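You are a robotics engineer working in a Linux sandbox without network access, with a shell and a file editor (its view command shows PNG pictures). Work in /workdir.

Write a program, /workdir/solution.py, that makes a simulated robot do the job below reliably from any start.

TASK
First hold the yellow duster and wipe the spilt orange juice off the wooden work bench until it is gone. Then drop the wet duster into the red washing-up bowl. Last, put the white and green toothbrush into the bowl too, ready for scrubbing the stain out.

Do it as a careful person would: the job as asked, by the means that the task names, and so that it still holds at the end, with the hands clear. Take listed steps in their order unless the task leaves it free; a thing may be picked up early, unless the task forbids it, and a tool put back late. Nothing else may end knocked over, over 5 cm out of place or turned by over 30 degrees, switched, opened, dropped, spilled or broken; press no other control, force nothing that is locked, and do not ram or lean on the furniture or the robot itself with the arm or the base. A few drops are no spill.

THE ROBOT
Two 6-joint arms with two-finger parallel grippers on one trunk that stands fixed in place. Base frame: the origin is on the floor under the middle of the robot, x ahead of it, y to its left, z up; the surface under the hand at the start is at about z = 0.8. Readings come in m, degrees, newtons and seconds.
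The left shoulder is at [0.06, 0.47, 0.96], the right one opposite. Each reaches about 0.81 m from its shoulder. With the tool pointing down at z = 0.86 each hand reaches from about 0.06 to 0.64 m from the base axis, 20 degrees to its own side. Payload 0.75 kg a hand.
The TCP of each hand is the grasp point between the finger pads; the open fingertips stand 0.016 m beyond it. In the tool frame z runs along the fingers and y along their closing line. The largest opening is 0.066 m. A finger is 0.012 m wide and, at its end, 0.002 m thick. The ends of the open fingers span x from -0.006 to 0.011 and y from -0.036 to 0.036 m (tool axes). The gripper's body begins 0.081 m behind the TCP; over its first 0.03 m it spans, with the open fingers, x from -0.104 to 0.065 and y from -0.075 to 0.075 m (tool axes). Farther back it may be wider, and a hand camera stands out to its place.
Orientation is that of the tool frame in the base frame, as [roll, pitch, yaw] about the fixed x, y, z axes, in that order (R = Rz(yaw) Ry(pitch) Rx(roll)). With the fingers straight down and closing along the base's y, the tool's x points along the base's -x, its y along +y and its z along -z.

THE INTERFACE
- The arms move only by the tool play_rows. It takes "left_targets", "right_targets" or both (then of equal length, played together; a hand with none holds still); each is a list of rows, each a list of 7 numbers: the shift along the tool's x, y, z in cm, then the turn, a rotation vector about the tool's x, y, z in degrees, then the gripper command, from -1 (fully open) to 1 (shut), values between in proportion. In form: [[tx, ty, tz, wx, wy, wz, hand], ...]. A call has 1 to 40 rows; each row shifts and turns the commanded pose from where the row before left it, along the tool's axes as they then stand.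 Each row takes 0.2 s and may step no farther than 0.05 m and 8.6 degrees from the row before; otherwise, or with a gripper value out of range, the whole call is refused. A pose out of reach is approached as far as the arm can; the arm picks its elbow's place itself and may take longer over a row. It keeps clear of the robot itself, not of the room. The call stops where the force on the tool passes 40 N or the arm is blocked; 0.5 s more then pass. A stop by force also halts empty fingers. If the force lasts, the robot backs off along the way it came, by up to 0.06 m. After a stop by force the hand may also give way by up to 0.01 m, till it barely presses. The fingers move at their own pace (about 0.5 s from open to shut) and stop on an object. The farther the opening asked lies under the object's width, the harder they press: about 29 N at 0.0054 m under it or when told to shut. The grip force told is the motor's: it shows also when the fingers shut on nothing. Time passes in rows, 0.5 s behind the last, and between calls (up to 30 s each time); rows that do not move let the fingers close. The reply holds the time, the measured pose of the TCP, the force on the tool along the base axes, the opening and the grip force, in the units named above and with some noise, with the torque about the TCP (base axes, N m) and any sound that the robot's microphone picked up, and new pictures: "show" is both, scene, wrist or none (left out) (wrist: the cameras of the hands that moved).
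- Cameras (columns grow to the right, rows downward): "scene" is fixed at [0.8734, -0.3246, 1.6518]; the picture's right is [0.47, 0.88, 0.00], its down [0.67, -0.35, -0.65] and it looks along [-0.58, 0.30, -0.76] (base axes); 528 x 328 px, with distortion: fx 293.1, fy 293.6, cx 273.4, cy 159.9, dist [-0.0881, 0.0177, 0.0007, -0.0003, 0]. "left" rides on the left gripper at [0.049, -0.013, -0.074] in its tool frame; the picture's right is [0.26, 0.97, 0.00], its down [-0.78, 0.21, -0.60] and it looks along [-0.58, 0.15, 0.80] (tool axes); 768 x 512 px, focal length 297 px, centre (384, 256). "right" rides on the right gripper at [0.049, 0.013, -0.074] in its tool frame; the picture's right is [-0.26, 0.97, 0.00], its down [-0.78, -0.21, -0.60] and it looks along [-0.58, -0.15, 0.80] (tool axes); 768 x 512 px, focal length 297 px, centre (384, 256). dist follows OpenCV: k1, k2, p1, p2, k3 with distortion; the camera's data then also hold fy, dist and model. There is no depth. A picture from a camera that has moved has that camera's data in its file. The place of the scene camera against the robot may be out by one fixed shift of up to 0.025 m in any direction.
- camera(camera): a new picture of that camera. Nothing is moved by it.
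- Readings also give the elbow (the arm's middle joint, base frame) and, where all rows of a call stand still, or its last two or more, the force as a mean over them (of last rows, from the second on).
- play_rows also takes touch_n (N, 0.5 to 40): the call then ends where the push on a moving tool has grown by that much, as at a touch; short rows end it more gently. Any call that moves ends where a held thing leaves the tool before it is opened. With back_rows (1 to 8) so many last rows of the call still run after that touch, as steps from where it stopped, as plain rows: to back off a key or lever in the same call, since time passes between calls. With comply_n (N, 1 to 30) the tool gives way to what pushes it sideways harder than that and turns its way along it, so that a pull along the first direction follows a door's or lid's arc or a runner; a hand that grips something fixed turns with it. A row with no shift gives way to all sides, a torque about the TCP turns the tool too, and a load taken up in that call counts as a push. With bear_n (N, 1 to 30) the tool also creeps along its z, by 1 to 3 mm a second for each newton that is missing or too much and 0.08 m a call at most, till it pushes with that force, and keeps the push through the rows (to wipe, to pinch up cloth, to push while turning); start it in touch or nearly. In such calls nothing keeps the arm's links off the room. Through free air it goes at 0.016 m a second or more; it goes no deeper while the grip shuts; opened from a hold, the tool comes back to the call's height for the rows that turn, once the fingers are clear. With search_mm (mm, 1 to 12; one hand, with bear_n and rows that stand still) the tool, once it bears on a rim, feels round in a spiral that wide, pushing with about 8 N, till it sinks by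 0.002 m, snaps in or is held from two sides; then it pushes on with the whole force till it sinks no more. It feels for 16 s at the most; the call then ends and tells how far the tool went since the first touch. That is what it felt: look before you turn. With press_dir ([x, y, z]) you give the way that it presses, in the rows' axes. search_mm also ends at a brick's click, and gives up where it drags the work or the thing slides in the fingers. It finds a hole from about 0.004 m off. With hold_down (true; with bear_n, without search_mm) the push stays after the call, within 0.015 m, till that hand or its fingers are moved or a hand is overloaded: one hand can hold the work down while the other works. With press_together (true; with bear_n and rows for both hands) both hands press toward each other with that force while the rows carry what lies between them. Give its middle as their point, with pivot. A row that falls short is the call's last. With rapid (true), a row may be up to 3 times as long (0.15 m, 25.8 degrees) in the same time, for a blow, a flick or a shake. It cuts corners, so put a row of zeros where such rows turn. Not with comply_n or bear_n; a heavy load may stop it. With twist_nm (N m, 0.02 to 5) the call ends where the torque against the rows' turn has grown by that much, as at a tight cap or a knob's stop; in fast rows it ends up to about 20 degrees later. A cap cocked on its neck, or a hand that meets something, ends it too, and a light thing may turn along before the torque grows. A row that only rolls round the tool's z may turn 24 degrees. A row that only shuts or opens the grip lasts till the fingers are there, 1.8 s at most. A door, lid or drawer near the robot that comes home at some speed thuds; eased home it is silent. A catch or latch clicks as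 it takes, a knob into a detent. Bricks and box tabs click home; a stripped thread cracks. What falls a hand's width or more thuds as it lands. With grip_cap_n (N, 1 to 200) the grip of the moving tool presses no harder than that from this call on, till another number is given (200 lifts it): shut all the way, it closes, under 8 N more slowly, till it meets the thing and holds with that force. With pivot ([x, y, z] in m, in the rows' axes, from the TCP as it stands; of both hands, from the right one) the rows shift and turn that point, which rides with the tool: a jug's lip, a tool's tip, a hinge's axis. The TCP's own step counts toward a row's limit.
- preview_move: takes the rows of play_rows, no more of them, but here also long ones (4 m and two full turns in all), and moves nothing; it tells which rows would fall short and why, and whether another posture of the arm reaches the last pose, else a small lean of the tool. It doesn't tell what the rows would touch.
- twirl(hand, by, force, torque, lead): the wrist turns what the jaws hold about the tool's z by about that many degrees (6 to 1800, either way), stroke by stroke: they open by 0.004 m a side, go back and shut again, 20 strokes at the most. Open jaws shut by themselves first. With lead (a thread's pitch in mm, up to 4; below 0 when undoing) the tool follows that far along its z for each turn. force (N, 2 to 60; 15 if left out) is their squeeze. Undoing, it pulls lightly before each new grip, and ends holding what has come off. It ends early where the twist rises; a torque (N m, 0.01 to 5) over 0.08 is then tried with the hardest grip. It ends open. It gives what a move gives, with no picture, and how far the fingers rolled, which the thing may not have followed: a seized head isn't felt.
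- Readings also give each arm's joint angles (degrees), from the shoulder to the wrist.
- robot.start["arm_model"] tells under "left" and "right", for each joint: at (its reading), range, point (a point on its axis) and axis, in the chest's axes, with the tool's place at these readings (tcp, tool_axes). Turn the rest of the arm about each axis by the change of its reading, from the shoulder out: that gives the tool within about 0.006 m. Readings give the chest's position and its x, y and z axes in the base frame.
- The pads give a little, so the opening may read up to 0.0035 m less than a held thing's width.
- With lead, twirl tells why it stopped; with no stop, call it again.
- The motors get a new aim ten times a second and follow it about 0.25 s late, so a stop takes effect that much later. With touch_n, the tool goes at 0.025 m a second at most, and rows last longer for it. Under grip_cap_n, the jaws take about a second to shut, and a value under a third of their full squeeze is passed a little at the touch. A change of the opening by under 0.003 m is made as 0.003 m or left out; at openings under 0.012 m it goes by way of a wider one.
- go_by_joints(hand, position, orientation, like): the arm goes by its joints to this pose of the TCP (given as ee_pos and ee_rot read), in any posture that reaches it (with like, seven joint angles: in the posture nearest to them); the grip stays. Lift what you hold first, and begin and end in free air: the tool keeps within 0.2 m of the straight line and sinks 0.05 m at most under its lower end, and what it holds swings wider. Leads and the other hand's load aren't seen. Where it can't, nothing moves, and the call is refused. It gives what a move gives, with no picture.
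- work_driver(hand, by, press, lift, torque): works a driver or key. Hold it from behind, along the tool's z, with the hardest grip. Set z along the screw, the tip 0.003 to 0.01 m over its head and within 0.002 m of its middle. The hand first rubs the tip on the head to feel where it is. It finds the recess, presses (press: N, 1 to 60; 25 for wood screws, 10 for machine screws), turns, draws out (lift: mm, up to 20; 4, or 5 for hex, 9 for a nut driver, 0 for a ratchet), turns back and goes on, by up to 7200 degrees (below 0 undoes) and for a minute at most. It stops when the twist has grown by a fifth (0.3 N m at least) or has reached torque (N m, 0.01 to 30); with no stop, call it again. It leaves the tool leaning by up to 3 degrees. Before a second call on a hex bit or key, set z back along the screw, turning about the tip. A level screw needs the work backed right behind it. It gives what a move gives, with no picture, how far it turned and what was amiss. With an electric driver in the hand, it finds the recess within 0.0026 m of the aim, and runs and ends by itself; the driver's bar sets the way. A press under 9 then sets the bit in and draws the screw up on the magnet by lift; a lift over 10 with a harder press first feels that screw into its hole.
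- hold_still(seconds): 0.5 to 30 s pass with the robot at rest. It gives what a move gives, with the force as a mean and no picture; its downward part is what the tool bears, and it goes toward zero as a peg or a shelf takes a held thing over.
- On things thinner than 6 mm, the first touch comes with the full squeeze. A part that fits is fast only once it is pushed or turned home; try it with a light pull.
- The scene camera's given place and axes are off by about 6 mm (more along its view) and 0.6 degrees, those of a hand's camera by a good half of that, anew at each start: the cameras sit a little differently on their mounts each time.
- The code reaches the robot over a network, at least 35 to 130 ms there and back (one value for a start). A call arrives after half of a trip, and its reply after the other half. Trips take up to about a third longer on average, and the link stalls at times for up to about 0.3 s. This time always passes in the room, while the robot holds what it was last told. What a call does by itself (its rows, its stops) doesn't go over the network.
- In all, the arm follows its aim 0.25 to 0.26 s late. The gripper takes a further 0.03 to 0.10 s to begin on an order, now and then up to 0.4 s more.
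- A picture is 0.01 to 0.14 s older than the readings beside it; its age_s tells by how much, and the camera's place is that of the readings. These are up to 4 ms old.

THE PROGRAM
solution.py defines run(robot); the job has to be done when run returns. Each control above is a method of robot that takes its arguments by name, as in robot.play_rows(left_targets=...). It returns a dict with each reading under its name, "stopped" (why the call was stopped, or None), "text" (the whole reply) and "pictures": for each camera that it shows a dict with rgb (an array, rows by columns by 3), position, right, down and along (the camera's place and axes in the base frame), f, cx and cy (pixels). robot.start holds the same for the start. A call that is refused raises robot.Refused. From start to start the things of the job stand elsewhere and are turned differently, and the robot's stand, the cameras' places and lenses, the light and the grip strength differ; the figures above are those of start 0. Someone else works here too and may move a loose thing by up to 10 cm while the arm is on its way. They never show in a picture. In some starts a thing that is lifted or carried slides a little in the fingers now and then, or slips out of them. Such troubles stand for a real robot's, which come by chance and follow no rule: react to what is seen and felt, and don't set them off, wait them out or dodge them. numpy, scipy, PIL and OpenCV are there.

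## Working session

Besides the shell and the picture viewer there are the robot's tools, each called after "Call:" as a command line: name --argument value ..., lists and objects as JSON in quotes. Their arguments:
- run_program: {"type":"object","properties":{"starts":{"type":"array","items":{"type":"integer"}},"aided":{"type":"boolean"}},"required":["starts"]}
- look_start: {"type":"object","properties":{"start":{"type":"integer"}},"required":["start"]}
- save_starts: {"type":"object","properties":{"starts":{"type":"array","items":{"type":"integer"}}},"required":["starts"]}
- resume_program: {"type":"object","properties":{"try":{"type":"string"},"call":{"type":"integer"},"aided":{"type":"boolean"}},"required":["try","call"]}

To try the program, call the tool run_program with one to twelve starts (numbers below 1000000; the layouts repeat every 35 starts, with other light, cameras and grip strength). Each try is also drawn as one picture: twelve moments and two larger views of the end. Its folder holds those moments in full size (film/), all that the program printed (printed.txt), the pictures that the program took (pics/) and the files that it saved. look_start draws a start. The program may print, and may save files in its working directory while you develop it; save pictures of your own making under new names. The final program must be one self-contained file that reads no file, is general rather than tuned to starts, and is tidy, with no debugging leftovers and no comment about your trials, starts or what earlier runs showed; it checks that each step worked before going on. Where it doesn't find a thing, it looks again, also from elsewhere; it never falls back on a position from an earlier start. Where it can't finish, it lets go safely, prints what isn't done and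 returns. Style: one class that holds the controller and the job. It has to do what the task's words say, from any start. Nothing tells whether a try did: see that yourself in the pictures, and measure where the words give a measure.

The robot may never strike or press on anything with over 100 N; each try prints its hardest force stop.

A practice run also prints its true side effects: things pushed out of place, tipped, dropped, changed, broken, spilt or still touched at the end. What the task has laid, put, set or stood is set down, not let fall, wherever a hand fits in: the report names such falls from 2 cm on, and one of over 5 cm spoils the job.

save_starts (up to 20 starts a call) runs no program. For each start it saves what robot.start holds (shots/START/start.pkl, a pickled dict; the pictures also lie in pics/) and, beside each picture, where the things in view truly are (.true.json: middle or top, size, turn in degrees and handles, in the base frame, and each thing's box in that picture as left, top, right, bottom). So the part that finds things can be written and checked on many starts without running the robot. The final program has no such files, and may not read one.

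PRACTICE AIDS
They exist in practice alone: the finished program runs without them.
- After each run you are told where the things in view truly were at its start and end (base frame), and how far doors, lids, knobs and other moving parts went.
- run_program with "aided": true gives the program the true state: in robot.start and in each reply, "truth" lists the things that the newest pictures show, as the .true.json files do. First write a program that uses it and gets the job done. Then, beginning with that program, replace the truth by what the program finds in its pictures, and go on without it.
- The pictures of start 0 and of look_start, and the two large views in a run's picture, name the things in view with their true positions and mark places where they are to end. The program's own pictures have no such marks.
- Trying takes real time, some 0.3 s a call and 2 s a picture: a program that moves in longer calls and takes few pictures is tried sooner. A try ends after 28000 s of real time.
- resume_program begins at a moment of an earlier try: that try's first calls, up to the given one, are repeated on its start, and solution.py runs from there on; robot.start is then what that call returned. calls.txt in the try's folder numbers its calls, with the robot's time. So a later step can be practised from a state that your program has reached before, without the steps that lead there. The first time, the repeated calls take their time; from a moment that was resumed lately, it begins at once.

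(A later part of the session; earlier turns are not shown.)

View /workdir/dev/s.png

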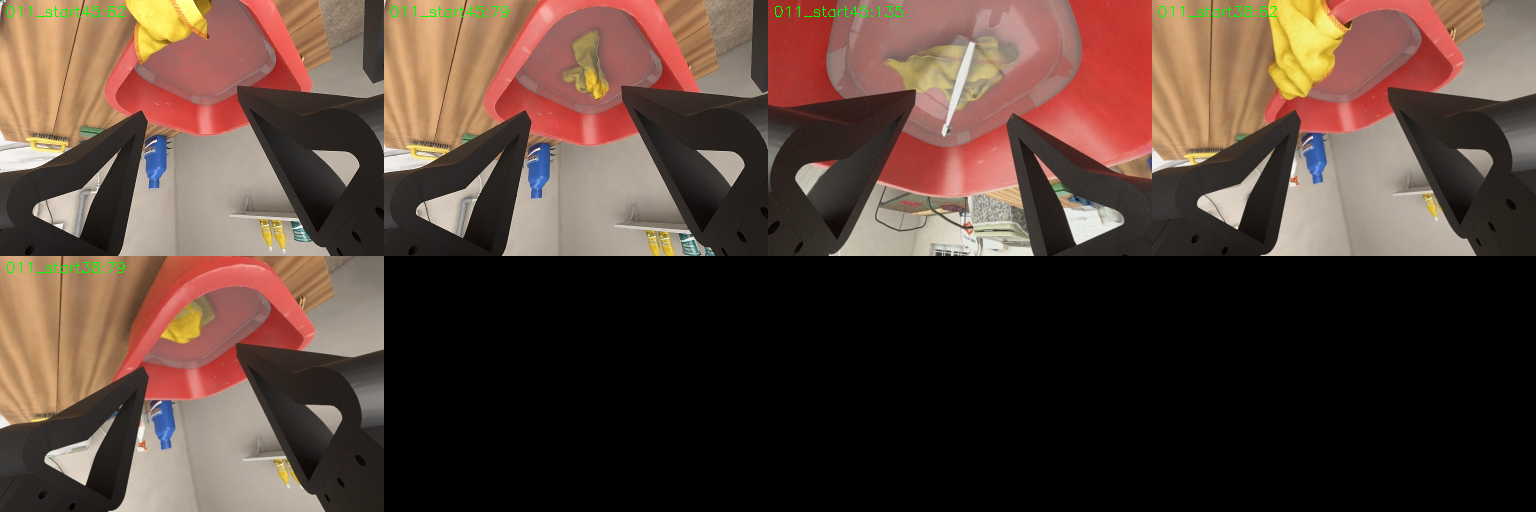

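```bash
cd /workdir; ls; ls dev | head -80; cat dev/build.sh; wc -l dev/p*.py
```

```text
__pycache__
dev
pics
runs
shots
solution.py
start0
a.txt
a1.py
b.txt
base.py
bowl0.py
build.sh
dev1.py
dev2.py
dev3.py
e1.py
e2.py
e3.py
geo.py
hook.py
lg.sh
lib0.py
lib1.py
m0.png
m1.png
m2.png
m2.py
m3.py
m_0.txt
m_18.txt
m_27.txt
m_9.txt
mock.py
mont.py
o0.png
o1.png
p1_vision.py
p1_vision.v1
p2_arm.py
p2_arm.v1
p3_job.py
p3_job.v1
pv.py
s.png
show.py
sm.py
sp0.py
sp1.py
t1.py
t2.py
t3.py
t4.py
t5.py
t6.py
t7.py
t8.py
tc.py
tg.py
tv.py
w0.png
#!/bin/bash
# build.sh final | dev [extra.py]
cd /workdir/dev
cat p1_vision.py p2_arm.py p3_job.py > base.py
if [ "$1" = final ]; then cp base.py ../solution.py; else cat base.py hook.py $2 > ../solution.py; fi
python -m py_compile ../solution.py && python -m pyflakes base.py 2>/dev/null; wc -l base.py
  357 dev/p1_vision.py
  113 dev/p2_arm.py
  668 dev/p3_job.py
   16 dev/pv.py
 1154 total
```

```bash
cd /workdir/dev; cat p1_vision.py
```

```text
"""Wipe up the juice with the duster, drop it in the bowl, lay the toothbrush in after it."""
from collections import namedtuple
from contextlib import suppress
from itertools import chain, product

import cv2
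import numpy as np
from scipy import ndimage
from scipy.optimize import least_squares
from scipy.spatial.transform import Rotation

X, Y, Z = np.eye(3)

# The things of the job (m). Outlines are half length, half width and corner radius.
BENCH_Z = 0.80
BOWL_HEIGHT, BOWL_LIP, BOWL_FLOOR = 0.15, 0.022, 0.007
BOWL_RIM, BOWL_FOOT = np.array([0.182, 0.162, 0.09]), np.array([0.14, 0.12, 0.075])
RIM_Z = BENCH_Z + BOWL_HEIGHT
BRUSH_LENGTH, BRUSH_Z = 0.178, BENCH_Z + 0.006
DUSTER_Z, DUSTER_HANG = BENCH_Z + 0.02, 0.16

# The robot (m, degrees). PAD, SIGHT and a held thing's points are in the tool frame.
SHOULDER = {"left": np.array([0.06, 0.47, 0.96]), "right": np.array([0.06, -0.47, 0.96])}
OTHER = {"left": "right", "right": "left"}
UPPER_ARM, FOREARM, HAND_LENGTH = 0.3059, 0.300, 0.1997
JOINT_RANGE = np.array([[-120, -60, 30, -165, 12, -165], [120, 79, 155, 165, 120, 165]])
PAD, SIGHT = np.array([0.003, 0.0, 0.011]), np.array([-0.34, 0.0, 0.94])
FULL_OPENING = 0.066
EASY = 2.0      # the cost up to which a pose counts as well within reach and clear of the bowl

Pose = namedtuple("Pose", "position axes")
Grasp = namedtuple("Grasp", "offset pitch roll skew")
Bowl = namedtuple("Bowl", "centre yaw")
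Brush = namedtuple("Brush", "centre axis")
Patch = namedtuple("Patch", "centre points area")


# ---------------------------------------------------------------- geometry

def rot(axis, degrees):
    return Rotation.from_rotvec(np.asarray(axis, float) * np.radians(degrees)).as_matrix()


def unit(vector):
    return vector / np.linalg.norm(vector)


def azimuth(vector):
    return np.degrees(np.arctan2(vector[1], vector[0]))


def at_height(point, z):
    return np.array([point[0], point[1], z])


def ramp(value, low, high):
    return np.clip((value - low) / (high - low), 0.0, 1.0)


def outline(size, z):
    """Points round a rectangle with rounded corners."""
    a, b, radius = size
    turn = np.concatenate([np.linspace(0, np.pi / 2, 10) + k * np.pi / 2 for k in range(4)])
    sx, sy = np.repeat([[1, -1, -1, 1], [1, 1, -1, -1]], 10, axis=1)
    return np.c_[sx * (a - radius) + radius * np.cos(turn),
                 sy * (b - radius) + radius * np.sin(turn), np.full(40, z)]


def beyond_wall(bowl, points):
    """How far points lie outside the bowl's outer wall at their own height; negative within."""
    local = (np.atleast_2d(points) - bowl.centre) @ rot(Z, bowl.yaw)
    size = BOWL_FOOT + ramp(local[:, 2:], 0.0, BOWL_HEIGHT - 0.02) * (BOWL_RIM - BOWL_FOOT)
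    over = np.abs(local[:, :2]) - size[:, :2] + size[:, 2:]
    return np.linalg.norm(np.maximum(over, 0), axis=1) + np.minimum(over.max(1), 0) - size[:, 2]


# ------------------------------------------------------------------ vision

def project(picture, points):
    """Pixels of base-frame points; those behind the camera land far outside the picture."""
    axes = np.array([picture["right"], picture["down"], picture["along"]], float)
    local = (np.asarray(points) - np.asarray(picture["position"])) @ axes.T
    depth = np.maximum(local[..., 2], 1e-3)
    x, y = np.clip(local[..., 0] / depth, -2, 2), np.clip(local[..., 1] / depth, -2, 2)
    if picture.get("dist") is not None:
        k1, k2, p1, p2, k3 = picture["dist"]
        r2 = np.minimum(x * x + y * y, 1.6)
        gain = 1 + k1 * r2 + k2 * r2 ** 2 + k3 * r2 ** 3
        x, y = (x * gain + 2 * p1 * x * y + p2 * (r2 + 2 * x * x),
                y * gain + p1 * (r2 + 2 * y * y) + 2 * p2 * x * y)
    return np.stack([picture["cx"] + picture["f"] * x,
                     picture["cy"] + picture.get("fy", picture["f"]) * y], axis=-1)


def grid(centre, half, step, first=X, second=Y):
    """A rectangle of points round centre; rows run along first, columns along second."""
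    a, b = (np.arange(-round(h / step), round(h / step) + 1) * step for h in half)
    return centre + a[:, None, None] * first + b[None, :, None] * second


def sample(picture, points):
    """The colours that a picture shows at a grid of points, black where it shows nothing."""
    pixels = project(picture, points).astype(np.float32)
    rgb = cv2.GaussianBlur(picture["rgb"].astype(np.float32), (0, 0), 0.6)
    return cv2.remap(rgb, pixels[..., 0], pixels[..., 1], cv2.INTER_LINEAR) + 1.0


def disc(radius):
    return cv2.getStructuringElement(cv2.MORPH_ELLIPSE, (2 * radius + 1, 2 * radius + 1))


def grow(mask, radius):
    return cv2.dilate(mask.astype(np.uint8), disc(radius)) > 0


def despeckle(mask, radius):
    return cv2.morphologyEx(mask.astype(np.uint8), cv2.MORPH_OPEN, disc(radius)) > 0


def blobs(mask, gap=0):
    """The connected parts of a mask, largest first; parts under two gaps apart count as one."""
    labels, count = ndimage.label(grow(mask, gap))
    sizes = np.bincount(labels[mask], minlength=count + 1)[1:]
    return [mask & (labels == k + 1) for k in np.argsort(-sizes)[:8]]


def hull(mask):
    filled = np.zeros(mask.shape, np.uint8)
    if mask.any():
        cv2.fillConvexPoly(filled, cv2.convexHull(cv2.findNonZero(mask.astype(np.uint8))), 1)
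    return filled > 0


def warmth(rgb):
    """Saturation toward the warm colours, and their hue from 0 (red) to 1 (yellow)."""
    r, g, b = np.moveaxis(rgb, -1, 0)
    return (r - b) / r, (g - b) / np.maximum(r - b, 1.0)


def is_red(rgb):
    saturation, hue = warmth(rgb)
    return (rgb[..., 0] > 45) & (rgb[..., 1] < 0.76 * rgb[..., 0]) & (saturation > 0.2) & (hue < 0.2)


def is_yellow(rgb):
    saturation, hue = warmth(rgb)
    return (rgb[..., 0] > 60) & (saturation * hue > 0.48) & (hue > 0.62) & (hue < 1.25)


def wood_of(rgb):
    """The pixels that show wood, and the wood's usual colour."""
    saturation, hue = warmth(rgb)
    brown = (rgb[..., 0] > 45) & (hue > 0.28) & (hue < 0.9) & ~is_yellow(rgb)
    sure = brown & (saturation > 0.3)
    if sure.sum() < 200:
        return sure, np.array([200.0, 150.0, 100.0])
    usual = np.percentile(saturation[sure], 60)
    overexposed = (rgb[..., 0] > 250) & (rgb[..., 1] > 225) & (saturation * hue > 0.12) & ~is_yellow(rgb)
    wood = (brown & (saturation > 0.66 * usual)) | overexposed
    return wood, np.median(rgb[wood], axis=0)


def is_wood(rgb):
    return wood_of(rgb)[0]


def brush_colours(rgb, wood_colour):
    """How much each pixel looks like the toothbrush (white or green), and like its green alone."""
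    r, g, b = np.moveaxis(rgb, -1, 0)
    wood_saturation = warmth(wood_colour)[0]
    white = (ramp(warmth(rgb)[0] / wood_saturation, 0.7, 0.35)
             * ramp(rgb.min(-1) / wood_colour[0], 0.55, 0.75))
    green = ramp((np.minimum(g, 1.15 * b) - r) / g, 0.1, 0.22) * ramp(g / wood_colour[1], 0.4, 0.55)
    return np.maximum(white, green), green


def find_bowl(picture, guess=None):
    """Fit the bowl's outline to the largest red shape; None if too little of it agrees."""
    rgb = cv2.GaussianBlur(picture["rgb"].astype(np.float32), (0, 0), 0.7) + 1.0
    parts = blobs(despeckle(is_red(rgb), 1), gap=6)
    if not parts or parts[0].sum() < 800:
        return None
    pixels = cv2.convexHull(cv2.findNonZero(parts[0].astype(np.uint8)))[:, 0]
    turn = np.linspace(0, 2 * np.pi, 60, endpoint=False)
    normals = np.array([np.cos(turn), np.sin(turn)])
    extent, outermost = (pixels @ normals).max(0), pixels[(pixels @ normals).argmax(0)]
    framed = ((outermost > 1) & (outermost < np.array(rgb.shape[1::-1]) - 2)).all(1)
    shape = np.vstack([outline(BOWL_RIM, BOWL_HEIGHT), outline(BOWL_RIM, BOWL_HEIGHT - 0.014),
                       outline(BOWL_FOOT, 0.005)])

    def misfit(pose):
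        model = shape @ rot(Z, 100 * pose[3]).T + pose[:3] + BENCH_Z * Z
        gap = (project(picture, model) @ normals).max(0) - extent - 0.5
        return np.where(framed | (gap < 0), gap, 0.0)

    def cost(pose):
        gap = misfit(pose)      # an arm may hide a part of the bowl, but nothing makes it larger
        return np.r_[np.where(gap > 0, np.sqrt(np.log1p(gap ** 2)), np.maximum(gap, -30)), pose[2] / 0.006]

    if guess is None:
        x, y = (outermost.mean(0) - [picture["cx"], picture["cy"]]) / picture["f"]
        ray = picture["along"] + x * np.asarray(picture["right"]) + y * np.asarray(picture["down"])
        middle = picture["position"] + ray * (BENCH_Z + 0.1 - picture["position"][2]) / ray[2]
    else:
        middle = guess.centre
    fits = [least_squares(cost, [*middle[:2], 0.0, yaw], loss="soft_l1", x_scale=[1, 1, 1, 5], max_nfev=30)
            for yaw in (0.0, 0.45, 0.9, 1.35)]
    pose = min(fits, key=lambda fit: fit.cost).x
    if (framed & (np.abs(misfit(pose)) < 1.8)).mean() < 0.55:
        return None
    return Bowl(at_height(pose, BENCH_Z), 100 * pose[3])


def as_patch(points, mask, step):
    return Patch(points[mask].mean(0), points[mask], mask.sum() * step ** 2)


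def find_duster(picture, centre, half, z=DUSTER_Z):
    """The largest yellow patch within a rectangle on a level plane."""
    step = 0.003
    points = grid(at_height(centre, z), half, step)
    parts = blobs(despeckle(is_yellow(sample(picture, points)), 1), gap=3)
    if not parts or parts[0].sum() * step ** 2 < 0.0012:
        return None
    return as_patch(points, ndimage.binary_fill_holes(parts[0]), step)


def bare_wood(rgb):
    """The wood that lies clear of everything on it, on a grid of 2 mm."""
    wood = ~despeckle(~is_wood(rgb), 1)
    return wood & ~grow(~wood, 4) & ~grow(despeckle(is_yellow(rgb) | is_red(rgb), 2), 10)


def find_spill(picture, centre, half, least_area=0.0008):
    """The patch that is more orange than the wood is before and behind it along the grain."""
    step = 0.002
    points = grid(at_height(centre, BENCH_Z), half, step)
    rgb = sample(picture, points)
    bare = bare_wood(rgb)
    orange = cv2.GaussianBlur(np.log(rgb + 8) @ [0.3, 0.85, -1.15], (0, 0), 1.5)
    excess = np.zeros_like(orange)
    for column in np.flatnonzero(bare.sum(0) > 45):
        rows = bare[:, column]
        line = orange[rows, column]
        excess[rows, column] = line - ndimage.median_filter(line, min(111, len(line) | 1), mode="reflect")
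    best, best_weight = None, 0.0
    for part in blobs(despeckle(excess > 0.06, 2), gap=2):
        rim = grow(part, 9) & ~grow(part, 4)
        strength = np.percentile(excess[part], 75) - max(0.0, np.median(excess[rim]))
        weight = excess[part].sum() * bare[rim].mean() ** 2
        if (part.sum() * step ** 2 > least_area and strength > 0.09 and bare[rim].mean() > 0.55
                and weight > best_weight):
            best, best_weight = part, weight
    return None if best is None else as_patch(points, best, step)


def find_brush(picture, centre, half):
    """The white and green bar with wood beside it, within a rectangle on the bench."""
    step = 0.003
    points = grid(at_height(centre, BRUSH_Z), half, step)
    rgb = sample(picture, points)
    wood, wood_colour = wood_of(rgb)
    bench = hull(despeckle(wood, 3))
    body, green = brush_colours(rgb, wood_colour)
    bowl = blobs(despeckle(is_red(rgb), 2), gap=3)
    body = body * grow(bench, 1) * (~hull(bowl[0]) if bowl else 1)
    layers = [layer.astype(np.float32) for layer in (body, wood, green * body)]
    offsets = grid(np.zeros(3), (0.105, 0.105), step)
    best = (0.0, None, None)
    for yaw in range(0, 180, 3):
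        along, across = (np.abs(offsets @ axis) for axis in rot(Z, yaw).T[:2])
        core = ramp(across, 0.005, 0.002) * (along < 0.085)
        flanks = ramp(np.abs(across - 0.016), 0.004, 0.002) * (along < 0.085)
        inside, beside, inlay = (
            cv2.filter2D(layer, -1, (kernel / kernel.sum()).astype(np.float32), borderType=cv2.BORDER_CONSTANT)
            for layer, kernel in zip(layers, (core, flanks, core * (along < 0.04))))
        score = inside * (beside + np.minimum(1.5 * inlay, 0.5))
        place = np.unravel_index(score.argmax(), score.shape)
        if score[place] > best[0]:
            best = (score[place], points[place], rot(Z, yaw) @ X)
    if best[0] < 0.45:
        return None
    traced = trace_brush(picture, Brush(*best[1:]), 0.01)
    return traced and traced[0]


def trace_brush(picture, guess, leeway):
    """Fit the toothbrush's centre line near a guess; also gives the length that is seen of it."""
    step, across = 0.001, np.cross(Z, guess.axis)
    points = grid(guess.centre, (0.13, leeway + 0.03), step, guess.axis, across)
    rgb = sample(picture, points)
    wood, wood_colour = wood_of(rgb)
    body = brush_colours(rgb, wood_colour)[0]
    blue = np.log(rgb[..., 2]) + 0.7 * body
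    blue = cv2.blur(blue.astype(np.float32), (3, 5))
    sides = [np.roll(blue, shift, axis=1) for shift in (-12, 12)]
    ridge = body * ramp(blue - np.maximum(*sides), 0.0, 0.5)
    ridge[:, :12] = ridge[:, -12:] = 0
    rows = np.arange(len(ridge)) - len(ridge) // 2
    columns = np.arange(ridge.shape[1]) - ridge.shape[1] // 2
    reach = round(leeway / step)
    lines = np.array(list(product(range(-reach, reach + 1), np.arange(-0.2, 0.201, 0.01))))
    track = np.clip(np.rint(lines[:, :1] + lines[:, 1:] * rows).astype(int) - columns[0], 0, len(columns) - 1)
    offset, slope = lines[cv2.blur(ridge, (7, 1))[np.arange(len(rows)), track].sum(1).argmax()]
    for _ in range(2):
        weight = ridge * (np.abs(columns - (offset + slope * rows)[:, None]) < 9)
        seen = ndimage.binary_closing(weight.sum(1) > 1.5, np.ones(25))
        runs, count = ndimage.label(seen)
        seen = runs == 1 + np.argmax(np.bincount(runs, minlength=2)[1:])
        used = seen & (weight.sum(1) > 1.5)
        if used.sum() < 40 or np.median(weight[used].sum(1)) < 4.5:
            return None
        middles = (weight[used] @ columns) / weight[used].sum(1)
        slope, offset = np.polyfit(rows[used], middles, 1)
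    first, last = rows[seen][[0, -1]]
    middle = (first + last) / 2
    centre = guess.centre + step * (middle * guess.axis + (offset + slope * middle) * across)
    return Brush(centre, unit(guess.axis + slope * across)), (last - first) * step


def share(picture, points, test):
    """The part of a grid of points at which the picture's colour passes a test."""
    return test(sample(picture, points)).mean()


def free_end(picture, brush, along):
    """The point this far along the toothbrush if bare wood shows beyond it, else None."""
    end = brush.centre + along * brush.axis
    beyond = grid(end + 0.011 * np.sign(along) * brush.axis, (0.006, 0.002), 0.001, brush.axis, np.cross(Z, brush.axis))
    return end if share(picture, beyond, is_wood) > 0.6 else None


def look_into_bowl(picture, bowl):
    """The colours seen through the level of the rim, their places and how far out they lie."""
    bowl = find_bowl(picture, bowl) or bowl
    points = grid(at_height(bowl.centre, RIM_Z), (0.22, 0.22), 0.002)
    return sample(picture, points), points, beyond_wall(bowl, points.reshape(-1, 3)).reshape(points.shape[:2])


def duster_in_bowl(picture, bowl):
    """Whether the duster shows in the bowl, and the points of the rim that it covers."""
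    rgb, points, beyond = look_into_bowl(picture, bowl)
    saturation, hue = warmth(rgb)
    inside = hull(despeckle(is_red(rgb), 2)) & (beyond < -BOWL_LIP)
    soaked = despeckle((saturation > 0.22) & (hue > 0.55) & (hue < 1.3) & (rgb[..., 0] > 50), 2)
    on_rim = despeckle(is_yellow(rgb), 1) & (beyond > -0.014) & (beyond < -0.002)
    return (soaked & inside).sum() > 120, points[on_rim]


def brush_in_bowl(picture, bowl):
    """Whether a long, thin, white or green bar shows in the bowl."""
    rgb, points, beyond = look_into_bowl(picture, bowl)
    r, g, b = np.moveaxis(rgb, -1, 0)
    ridge = cv2.morphologyEx(np.log(b + 10), cv2.MORPH_TOPHAT, disc(5))
    bar = (np.minimum(g, 1.15 * b) > 0.85 * r) & (b > 80) & (ridge > 0.25) & (beyond < -BOWL_LIP)
    spreads = [np.linalg.eigvalsh(np.cov(points[part][:, :2].T)) for part in blobs(bar, gap=1) if part.sum() > 40]
    return any(across < 0.005 ** 2 and along > 0.017 ** 2 for across, along in spreads)
```

```bash
cd /workdir/dev; cat p2_arm.py
```

```text
# -------------------------------------------------------------------- arms

def tool_axes(heading, pitch=0.0, roll=0.0):
    """Fingers down, camera facing the heading; pitch swings the tips forward, roll to the left."""
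    return rot(Z, heading) @ rot(X, roll) @ rot(Y, -pitch) @ np.diag([-1.0, 1.0, -1.0])


def tips_at(point, axes):
    """The pose that has the middle of the finger pads' ends at a point."""
    return Pose(point - axes @ PAD, axes)


def shifted(pose, shift):
    return Pose(pose.position + shift, pose.axes)


def drawn_back(pose, distance):
    return shifted(pose, -distance * pose.axes[:, 2])


def turn_between(start, end):
    """The rotation vector (degrees, tool axes) that leads from one pose to another."""
    return Rotation.from_matrix(start.axes.T @ end.axes).as_rotvec(degrees=True)


def straight(start, end, step):
    """Poses along a straight line, at most one row apart."""
    shift, turn = end.position - start.position, turn_between(start, end)
    count = int(max(np.linalg.norm(shift) / step, np.linalg.norm(turn) / 8.5)) + 1
    return [Pose(start.position + shift * part, start.axes @ rot(turn, part))
            for part in np.arange(1, count + 1) / count]


def joints_at(hand, pose):
    """Swing, upper-arm pitch, elbow bend and the three wrist angles that give a pose."""
    wrist = drawn_back(pose, HAND_LENGTH).position - SHOULDER[hand]
    cosine = (wrist @ wrist - UPPER_ARM ** 2 - FOREARM ** 2) / (2 * UPPER_ARM * FOREARM)
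    bend = np.arccos(np.clip(cosine, -1, 1))
    pitch = (np.arctan2(np.hypot(*wrist[:2]), wrist[2])
             - np.arctan2(FOREARM * np.sin(bend), UPPER_ARM + FOREARM * np.cos(bend)))
    rest = (rot(Z, azimuth(wrist)) @ rot(Y, np.degrees(pitch + bend))).T @ pose.axes
    return np.r_[azimuth(wrist), np.degrees([pitch, bend, np.arctan2(rest[1, 2], rest[0, 2]),
                                             np.arccos(np.clip(rest[2, 2], -1, 1)),
                                             np.arctan2(rest[2, 1], -rest[2, 0])])]


def pose_at(hand, joints):
    upper = rot(Z, joints[0]) @ rot(Y, joints[1])
    lower = upper @ rot(Y, joints[2])
    axes = lower @ Rotation.from_euler("ZYZ", joints[3:], degrees=True).as_matrix()
    return Pose(SHOULDER[hand] + UPPER_ARM * upper[:, 2] + FOREARM * lower[:, 2] + HAND_LENGTH * axes[:, 2], axes)


def strain(hand, pose):
    """The cost of a pose for the arm: a stretched elbow or a straight wrist; infinite out of reach."""
    joints = joints_at(hand, pose)
    if (joints < JOINT_RANGE[0]).any() or (joints > JOINT_RANGE[1]).any():
        return np.inf
    return 3 * ramp(joints[2], 55, 30) ** 2 + 2 * ramp(joints[4], 30, 12) ** 2


def hand_points():
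    """Points that fill the open fingers, the rail, the camera's mount and the wrist (tool frame)."""
    def block(x, y, z):
        return list(product(*(np.linspace(a, b, int((b - a) / 0.02) + 2) for a, b in (x, y, z))))

    fingers = [block((-x, x), (-y, y), (z, z))
               for x, y, z in np.linspace([0.011, 0.036, 0.016], [0.025, 0.065, -0.064], 5)]
    return np.vstack([*fingers, block((-0.035, 0.035), (-0.08, 0.08), (-0.12, -0.081)),
                      block((-0.108, 0.068), (-0.03, 0.03), (-0.12, -0.081)),
                      block((-0.04, 0.04), (-0.04, 0.04), (-0.2, -0.14))])


def brush_points(grasp):
    """Points along a held toothbrush (tool frame)."""
    along = grasp.offset + np.linspace(-0.5, 0.5, 10) * BRUSH_LENGTH
    return PAD + along[:, None] * (rot(Y, grasp.pitch) @ -X)


def grasping(brush, grasp):
    """The pose that holds a toothbrush behind its middle, the longer part ahead of the fingers."""
    axes = tool_axes(azimuth(brush.axis) + grasp.skew, grasp.pitch, grasp.roll)
    return tips_at(brush.centre - grasp.offset * brush.axis, axes)


def off_bowl(bowl, points):
    """How near the points come to the bowl's wall, from inside, outside or above."""
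    beside = np.abs(beyond_wall(bowl, points) + BOWL_LIP / 2) - BOWL_LIP / 2
    above = points[:, 2] - RIM_Z
    return np.where(above > 0, np.hypot(np.maximum(beside, 0), above), beside).min()


def off_brush(brush, points):
    """The least level distance from the points to the toothbrush."""
    if brush is None:
        return np.inf
    offsets = np.atleast_2d(points) - brush.centre
    along = np.clip(offsets @ brush.axis, -BRUSH_LENGTH / 2, BRUSH_LENGTH / 2)
    return np.linalg.norm((offsets - np.outer(along, brush.axis))[:, :2], axis=1).min()


def cheapest(options, cost, limit=np.inf):
    """Of (price, option) pairs the option with the least price plus cost, if that is under limit."""
    best, least = None, limit
    for price, option in sorted(options, key=lambda pair: pair[0]):
        if price >= least:
            break
        total = price + cost(option)
        if total < least:
            best, least = option, total
    return best
```

```bash
cd /workdir/dev; sed -n 1,340p p3_job.py
```

```text
# ----------------------------------------------------------------- the job

class Setback(Exception):
    """A step went wrong; a new attempt may put it right."""


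class Job:
    """Drives both arms and carries out the three steps of the job."""

    HAND = hand_points()
    ATTEMPTS = 6

    def __init__(self, robot):
        self.robot, self.reading = robot, robot.start
        self.aim = {hand: self.pose(hand) for hand in SHOULDER}
        self.opening = dict.fromkeys(SHOULDER, FULL_OPENING)
        self.hand = None                        # the hand that works on the bench
        self.has_duster = False
        self.grasp = {}                         # how a hand holds the toothbrush
        self.scene_shift = np.zeros(3)
        self.bowl = self.spill = self.duster = self.brush = None

    # readings

    def pose(self, hand):
        axes = Rotation.from_euler("xyz", self.reading[hand + "_ee_rot"], degrees=True).as_matrix()
        return Pose(np.array(self.reading[hand + "_ee_pos"]), axes)

    def look(self, camera):
        picture = dict(self.robot.camera(camera=camera)["pictures"][camera])
        if camera == "scene":
            picture["position"] = picture["position"] + self.scene_shift
        return picture

    def grips_brush(self, hand):
        return 0.002 < self.reading[hand + "_width"] < 0.022

    def feels_cloth(self):
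        return self.reading[self.hand + "_width"] > 0.0015

    def check_duster(self):
        """The duster must be felt between the fingers or, if the fold is thin, be seen at their tips."""
        pose = self.pose(self.hand)
        tips = grid(drawn_back(pose, -0.022).position, (0.012, 0.015), 0.002, *pose.axes.T[:2])
        if not self.feels_cloth() and share(self.look(self.hand), tips, is_yellow) < 0.2:
            self.has_duster = False
            raise Setback("the duster is not in the fingers")

    # moves

    def play(self, hand, poses, bear=None):
        """Lead the commanded pose through poses, a row each; False if the move was cut short."""
        command = 1 - 2 * self.opening[hand] / FULL_OPENING
        for first in range(0, len(poses), 40):
            way = [self.aim[hand], *poses[first:first + 40]]
            rows = [[*(100 * (b.position - a.position) @ a.axes), *turn_between(a, b), command]
                    for a, b in zip(way, way[1:])]
            call = {hand + "_targets": np.array(rows).tolist()}
            if bear:
                call.update(bear_n=bear, press_dir=(-Z @ way[0].axes).tolist())
            self.reading = self.robot.play_rows(**call)
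            cut_short = self.reading["stopped"] or "out of reach" in self.reading["text"]
            here, aim = self.pose(hand), way[-1]
            if cut_short:
                aim = here
            elif bear:
                aim = Pose(at_height(aim.position, here.position[2] - 0.008), aim.axes)
            self.aim[hand] = aim
            if hand in self.grasp and not self.grips_brush(hand):
                del self.grasp[hand]
                raise Setback("the toothbrush has slipped out")
            if cut_short:
                return False
        return True

    def glide(self, hand, goal, step=0.03):
        """Go in a straight line; a stop may be mere friction, so try once more, slowly."""
        if not any(self.play(hand, straight(self.aim[hand], goal, size)) for size in (step, step / 2)):
            raise Setback(f"the {hand} arm was stopped")

    def travel(self, hand, goal):
        """Go by the joints to a pose in free air."""
        for _ in range(3):
            if self.play(hand, self.route(hand, goal)):
                return
            if self.has_duster and hand == self.hand:
                self.check_duster()
        raise Setback(f"the {hand} arm was stopped")

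    def settle(self, hand, goal, tolerance, axes=(1, 1, 1)):
        """Make up for the soft joints until the readings agree with the goal along these axes."""
        for _ in range(3):
            here, aim = self.pose(hand), self.aim[hand]
            error = (goal.position - here.position) * axes
            if np.linalg.norm(error) < tolerance:
                break
            self.glide(hand, Pose(aim.position + error, goal.axes @ here.axes.T @ aim.axes))

    def nudge(self, hand, shift, step=0.03):
        self.glide(hand, shifted(self.aim[hand], shift), step)

    def back_off(self, hand, distance):
        self.glide(hand, drawn_back(self.aim[hand], distance))

    def grip(self, hand, opening, rows=1, bear=None):
        self.opening[hand] = opening
        self.play(hand, [self.aim[hand]] * rows, bear)

    def touch_down(self, hand):
        """Lower the fingertips the last millimetres, until they stop following."""
        for _ in range(4):
            height = self.pose(hand).position[2]
            self.play(hand, [self.aim[hand]] * 5, bear=3)
            if height - self.pose(hand).position[2] < 0.007:
                break
        for _ in range(12):
            height = self.pose(hand).position[2]
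            self.nudge(hand, -0.003 * Z)
            if height - self.pose(hand).position[2] < 0.0012:
                break

    def park(self, hand):
        self.travel(hand, Pose(SHOULDER[hand] + [0.24, 0.0, 0.15], tool_axes(0, 10)))

    # planning

    def points(self, pose, grasp):
        local = np.vstack([self.HAND, brush_points(grasp)]) if grasp else self.HAND
        return pose.position + local @ pose.axes.T

    def cost(self, hand, poses, grasp=None):
        """The cost of the worst of these poses: strain, and nearness to the bowl and the bench."""
        worst = max(strain(hand, pose) for pose in poses)
        if worst == np.inf:
            return worst
        points = [self.points(pose, grasp) for pose in poses]
        body = min(cloud[:len(self.HAND)][self.HAND[:, 2] < -0.08, 2].min() for cloud in points) - BENCH_Z
        room = off_bowl(self.bowl, np.vstack(points))
        if room < 0.005 or body < 0.014:
            return np.inf
        return worst + 6 * ramp(room, 0.045, 0.005) ** 2 + 2 * ramp(body, 0.035, 0.014) ** 2

    def route(self, hand, goal):
        """Rows along a straight line in joint space, arched as far as the bowl and the bench need."""
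        def room(pose):
            points = self.points(pose, self.grasp.get(hand))
            height = points[:, 2].min() - BENCH_Z
            if self.has_duster and hand == self.hand:
                cloth = grid(pose.position - DUSTER_HANG * Z, (0.04, 0.04), 0.02).reshape(-1, 3)
                points = np.vstack([points, cloth])
            return min(height, off_bowl(self.bowl, points)) if self.bowl else height

        start, end = joints_at(hand, self.aim[hand]), joints_at(hand, goal)
        needed = min(0.05, room(self.aim[hand]), room(goal)) - 0.004
        best, most = None, -np.inf
        for arch in range(0, 36, 3):
            parts = np.linspace(0, 1, int(np.abs(end - start).max() / 7 + arch / 2) + 3)[1:-1]
            lifts = arch * ramp(np.minimum(parts, 1 - parts), 0.0, 0.15)
            way = [pose_at(hand, start + part * (end - start) - lift * np.eye(6)[1]) for part, lift in zip(parts, lifts)]
            least = min(map(room, way))
            if least > most:
                best, most = way, least
            if least >= needed:
                break
        way = [self.aim[hand], *best, goal]
        return [pose for a, b in zip(way, way[1:]) for pose in straight(a, b, 0.045)]

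    def leanings(self, hand, point, aside=0):
        """Priced ways to hold a hand over a point; cheapest upright, facing outward or so far aside."""
        outward = azimuth(point - SHOULDER[hand]) + aside
        return [((turn / 70) ** 2 + (pitch / 35) ** 2 + (roll / 20) ** 2, tool_axes(outward + turn, pitch, roll))
                for turn, pitch, roll in product(range(-60, 61, 15), range(0, 49, 6), range(-20, 21, 10))]

    # finding things

    def view(self, hand, point, distance, aside=0):
        """A hand's picture of a point from this distance; None if the arm can't get there."""
        views = [(price, Pose(point - distance * axes @ SIGHT, axes))
                 for price, axes in self.leanings(hand, point, aside)]
        view = cheapest(views, lambda pose: self.cost(hand, [pose]))
        if view is None:
            return None
        self.travel(hand, view)
        return self.look(hand)

    def overviews(self, hand):
        """Fresh pictures of the bench: the scene camera's, then a hand's from several places."""
        yield self.look("scene")
        outward = azimuth(self.bowl.centre - SHOULDER[hand])
        for turn, radius, pitch in ((-20, 0.42, 15), (-30, 0.5, 30), (0, 0.52, 35), (-10, 0.33, 0), (25, 0.42, 15)):
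            place = SHOULDER[hand] + radius * rot(Z, outward + turn) @ X
            self.travel(hand, Pose(at_height(place, 1.12), tool_axes(outward + turn, pitch)))
            yield self.look(hand)
        self.park(hand)
        yield self.look("scene")

    def bowl_views(self, hand):
        """Fresh pictures into the bowl: by this hand, by the scene camera, by the other hand."""
        point = at_height(self.bowl.centre, RIM_Z - 0.04)
        yield self.view(hand, point, 0.26) or self.look(hand)
        self.park(hand)
        yield self.look("scene")
        picture = self.view(OTHER[hand], point, 0.26) or self.look(OTHER[hand])
        self.park(OTHER[hand])
        yield picture

    def anywhere(self, finder, picture):
        return finder(picture, np.array([0.52, self.bowl.centre[1], BENCH_Z]), (0.38, 0.56))

    def sightings(self, finder, point, distance):
        """What the working hand's camera finds near a point, from one side after the other."""
        for aside in (0, 50, -50):
            picture = self.view(self.hand, point, distance, aside)
            found = picture and finder(picture, point, (0.19, 0.17))
            if found:
                yield found

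    def confirm(self, finder, guess, distance):
        """Look at a thing from nearby, and once more if it lies well off where it was expected."""
        for _ in range(2):
            point = guess.centre
            guess = next(self.sightings(finder, point, distance), None)
            if not guess or np.linalg.norm(guess.centre - point) < 0.04:
                break
        return guess

    def locate(self, finder, distance, pictures=()):
        """Find a thing on the bench in any overview, and confirm it with the hand's camera."""
        for picture in chain(pictures, self.overviews(self.hand)):
            guess = self.anywhere(finder, picture)
            found = guess and self.confirm(finder, guess, distance)
            if found:
                return found
        return None

    def refit_bowl(self):
        self.bowl = find_bowl(self.look("scene"), self.bowl) or self.bowl

    def check_bowl(self):
        before = self.bowl
        self.refit_bowl()
        if np.linalg.norm(self.bowl.centre - before.centre) > 0.025:
            raise Setback("the bowl has been moved")

    def choose_hand(self):
        """Find the bowl, and take for the bench work the hand that is nearer to the duster."""
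        pictures = [self.robot.start["pictures"][camera] for camera in ("scene", *SHOULDER)]
        self.bowl = find_bowl(pictures[0])
        if not self.bowl:
            for hand in SHOULDER:
                self.park(hand)
            self.bowl = next(filter(None, map(find_bowl, [self.look("scene"), *pictures[1:]])), None)
        if not self.bowl:
            raise Setback("the bowl is nowhere to be seen")
        for picture in chain(pictures, *map(self.overviews, SHOULDER)):
            duster = self.anywhere(find_duster, picture)
            if duster:
                self.hand = min(SHOULDER, key=lambda hand: np.linalg.norm(duster.centre - SHOULDER[hand]))
                return
        raise Setback("the duster is nowhere to be seen")

    def survey(self):
        """Find the spill and the toothbrush, and by them the error of the scene camera's place."""
        self.choose_hand()
        self.park(OTHER[self.hand])
        self.refit_bowl()
        scene, wrist = self.look("scene"), self.robot.start["pictures"][self.hand]
        self.brush = self.locate(find_brush, 0.19, [wrist, scene])
        rough = self.locate(find_spill, 0.2, [scene, wrist]) or self.anywhere(find_spill, scene)
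        if not rough:
            raise Setback("the juice is nowhere to be seen")
        # Glare on the juice hides a part of it, and another part from another side.
        patches = [patch for patch in (rough, *self.sightings(find_spill, rough.centre, 0.14))
                   if np.linalg.norm(patch.centre - rough.centre) < 0.06]
        largest = max(patches, key=lambda patch: patch.area)
        self.spill = largest._replace(points=np.vstack([patch.points for patch in patches]))
        far_spill = find_spill(scene, largest.centre, (0.19, 0.17))
        pairs = [(patch, far_spill) for patch in patches if far_spill and 0.7 < patch.area / far_spill.area < 1.4]
        pairs.append((self.brush, self.brush and find_brush(scene, self.brush.centre, (0.19, 0.17))))
        shifts = [near.centre - far.centre for near, far in pairs
                  if far and np.linalg.norm(near.centre - far.centre) < 0.045]
        if shifts:
            shift = np.mean(shifts, axis=0)
            self.scene_shift = self.scene_shift + shift
            self.bowl = Bowl(self.bowl.centre + shift, self.bowl.yaw)

    # the duster

    def pinch(self, cloth, options):
        """Pinch up the cloth seen at these points, in the cheapest of these priced poses."""
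        hand = self.hand
        pose = cheapest(options, lambda pose: self.cost(hand, [pose, drawn_back(pose, 0.06)]))
        if pose is None:
            raise Setback("the duster lies out of reach")
        self.travel(hand, drawn_back(pose, 0.1))
        self.glide(hand, drawn_back(pose, 0.055))
        if share(self.look(hand), cloth[None], is_wood) > 0.35:
            raise Setback("the duster is no longer where it was seen")
        self.glide(hand, shifted(pose, 0.015 * Z), 0.012)
        self.grip(hand, FULL_OPENING, rows=10, bear=3)
        self.grip(hand, 0.0, rows=2, bear=3)
        self.has_duster = True
        self.back_off(hand, 0.06)
        for rise in (0.15, 0.1, 0.05):
            raised = shifted(self.aim[hand], rise * Z)
            if self.cost(hand, [raised]) < np.inf:
                self.glide(hand, raised)
                break
        self.check_duster()

    def take_duster(self):
        duster = self.locate(find_duster, 0.15)
        if not duster:
            raise Setback("the duster is nowhere to be seen")
        self.duster = self.duster or duster
        spots = [spot for spot in grid(duster.centre, (0.06, 0.06), 0.02).reshape(-1, 3)
                 if np.linalg.norm(duster.points - spot, axis=1).min() < 0.003]
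        self.pinch(duster.points, [(price + (np.linalg.norm(spot - duster.centre) / 0.025) ** 2,
                                    tips_at(at_height(spot, BENCH_Z + 0.005), axes))
                                   for spot, (price, axes) in product(spots, self.leanings(self.hand, duster.centre))])

    def strokes(self, patch, side, shorten, keep_off):
        """The corners of a zigzag over a patch, along the bench; they keep off the toothbrush."""
        low, high = patch.points.min(0), patch.points.max(0)
        middle = at_height((low + high) / 2, BENCH_Z + 0.005)
        length, width = np.maximum((high - low)[:2] / 2, [0.025, 0.012])
        keep_off = np.clip(off_brush(self.brush, patch.points) - 0.015, keep_off, 0.07)
        corners = []
        for number, lane in enumerate((0, 0, 0.5, 0.9, 0.9, 0, -0.5, -0.9, -0.9)):
            reach = (length + 0.014 - shorten if number % 2 else -length - 0.022) * X + width * side * lane * Y
            ends = [middle + part * reach for part in np.linspace(1, 0.4, 13)]
            corners.append(next((end for end in ends if off_brush(self.brush, end) > keep_off), ends[-1]))
        return corners

    def wipe(self, patch, side, keep_off):
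        """Lay the duster down short of the patch and rub it to and fro, pressing lightly."""
        hand = self.hand
        self.brush = self.anywhere(find_brush, self.look("scene")) or self.brush
```

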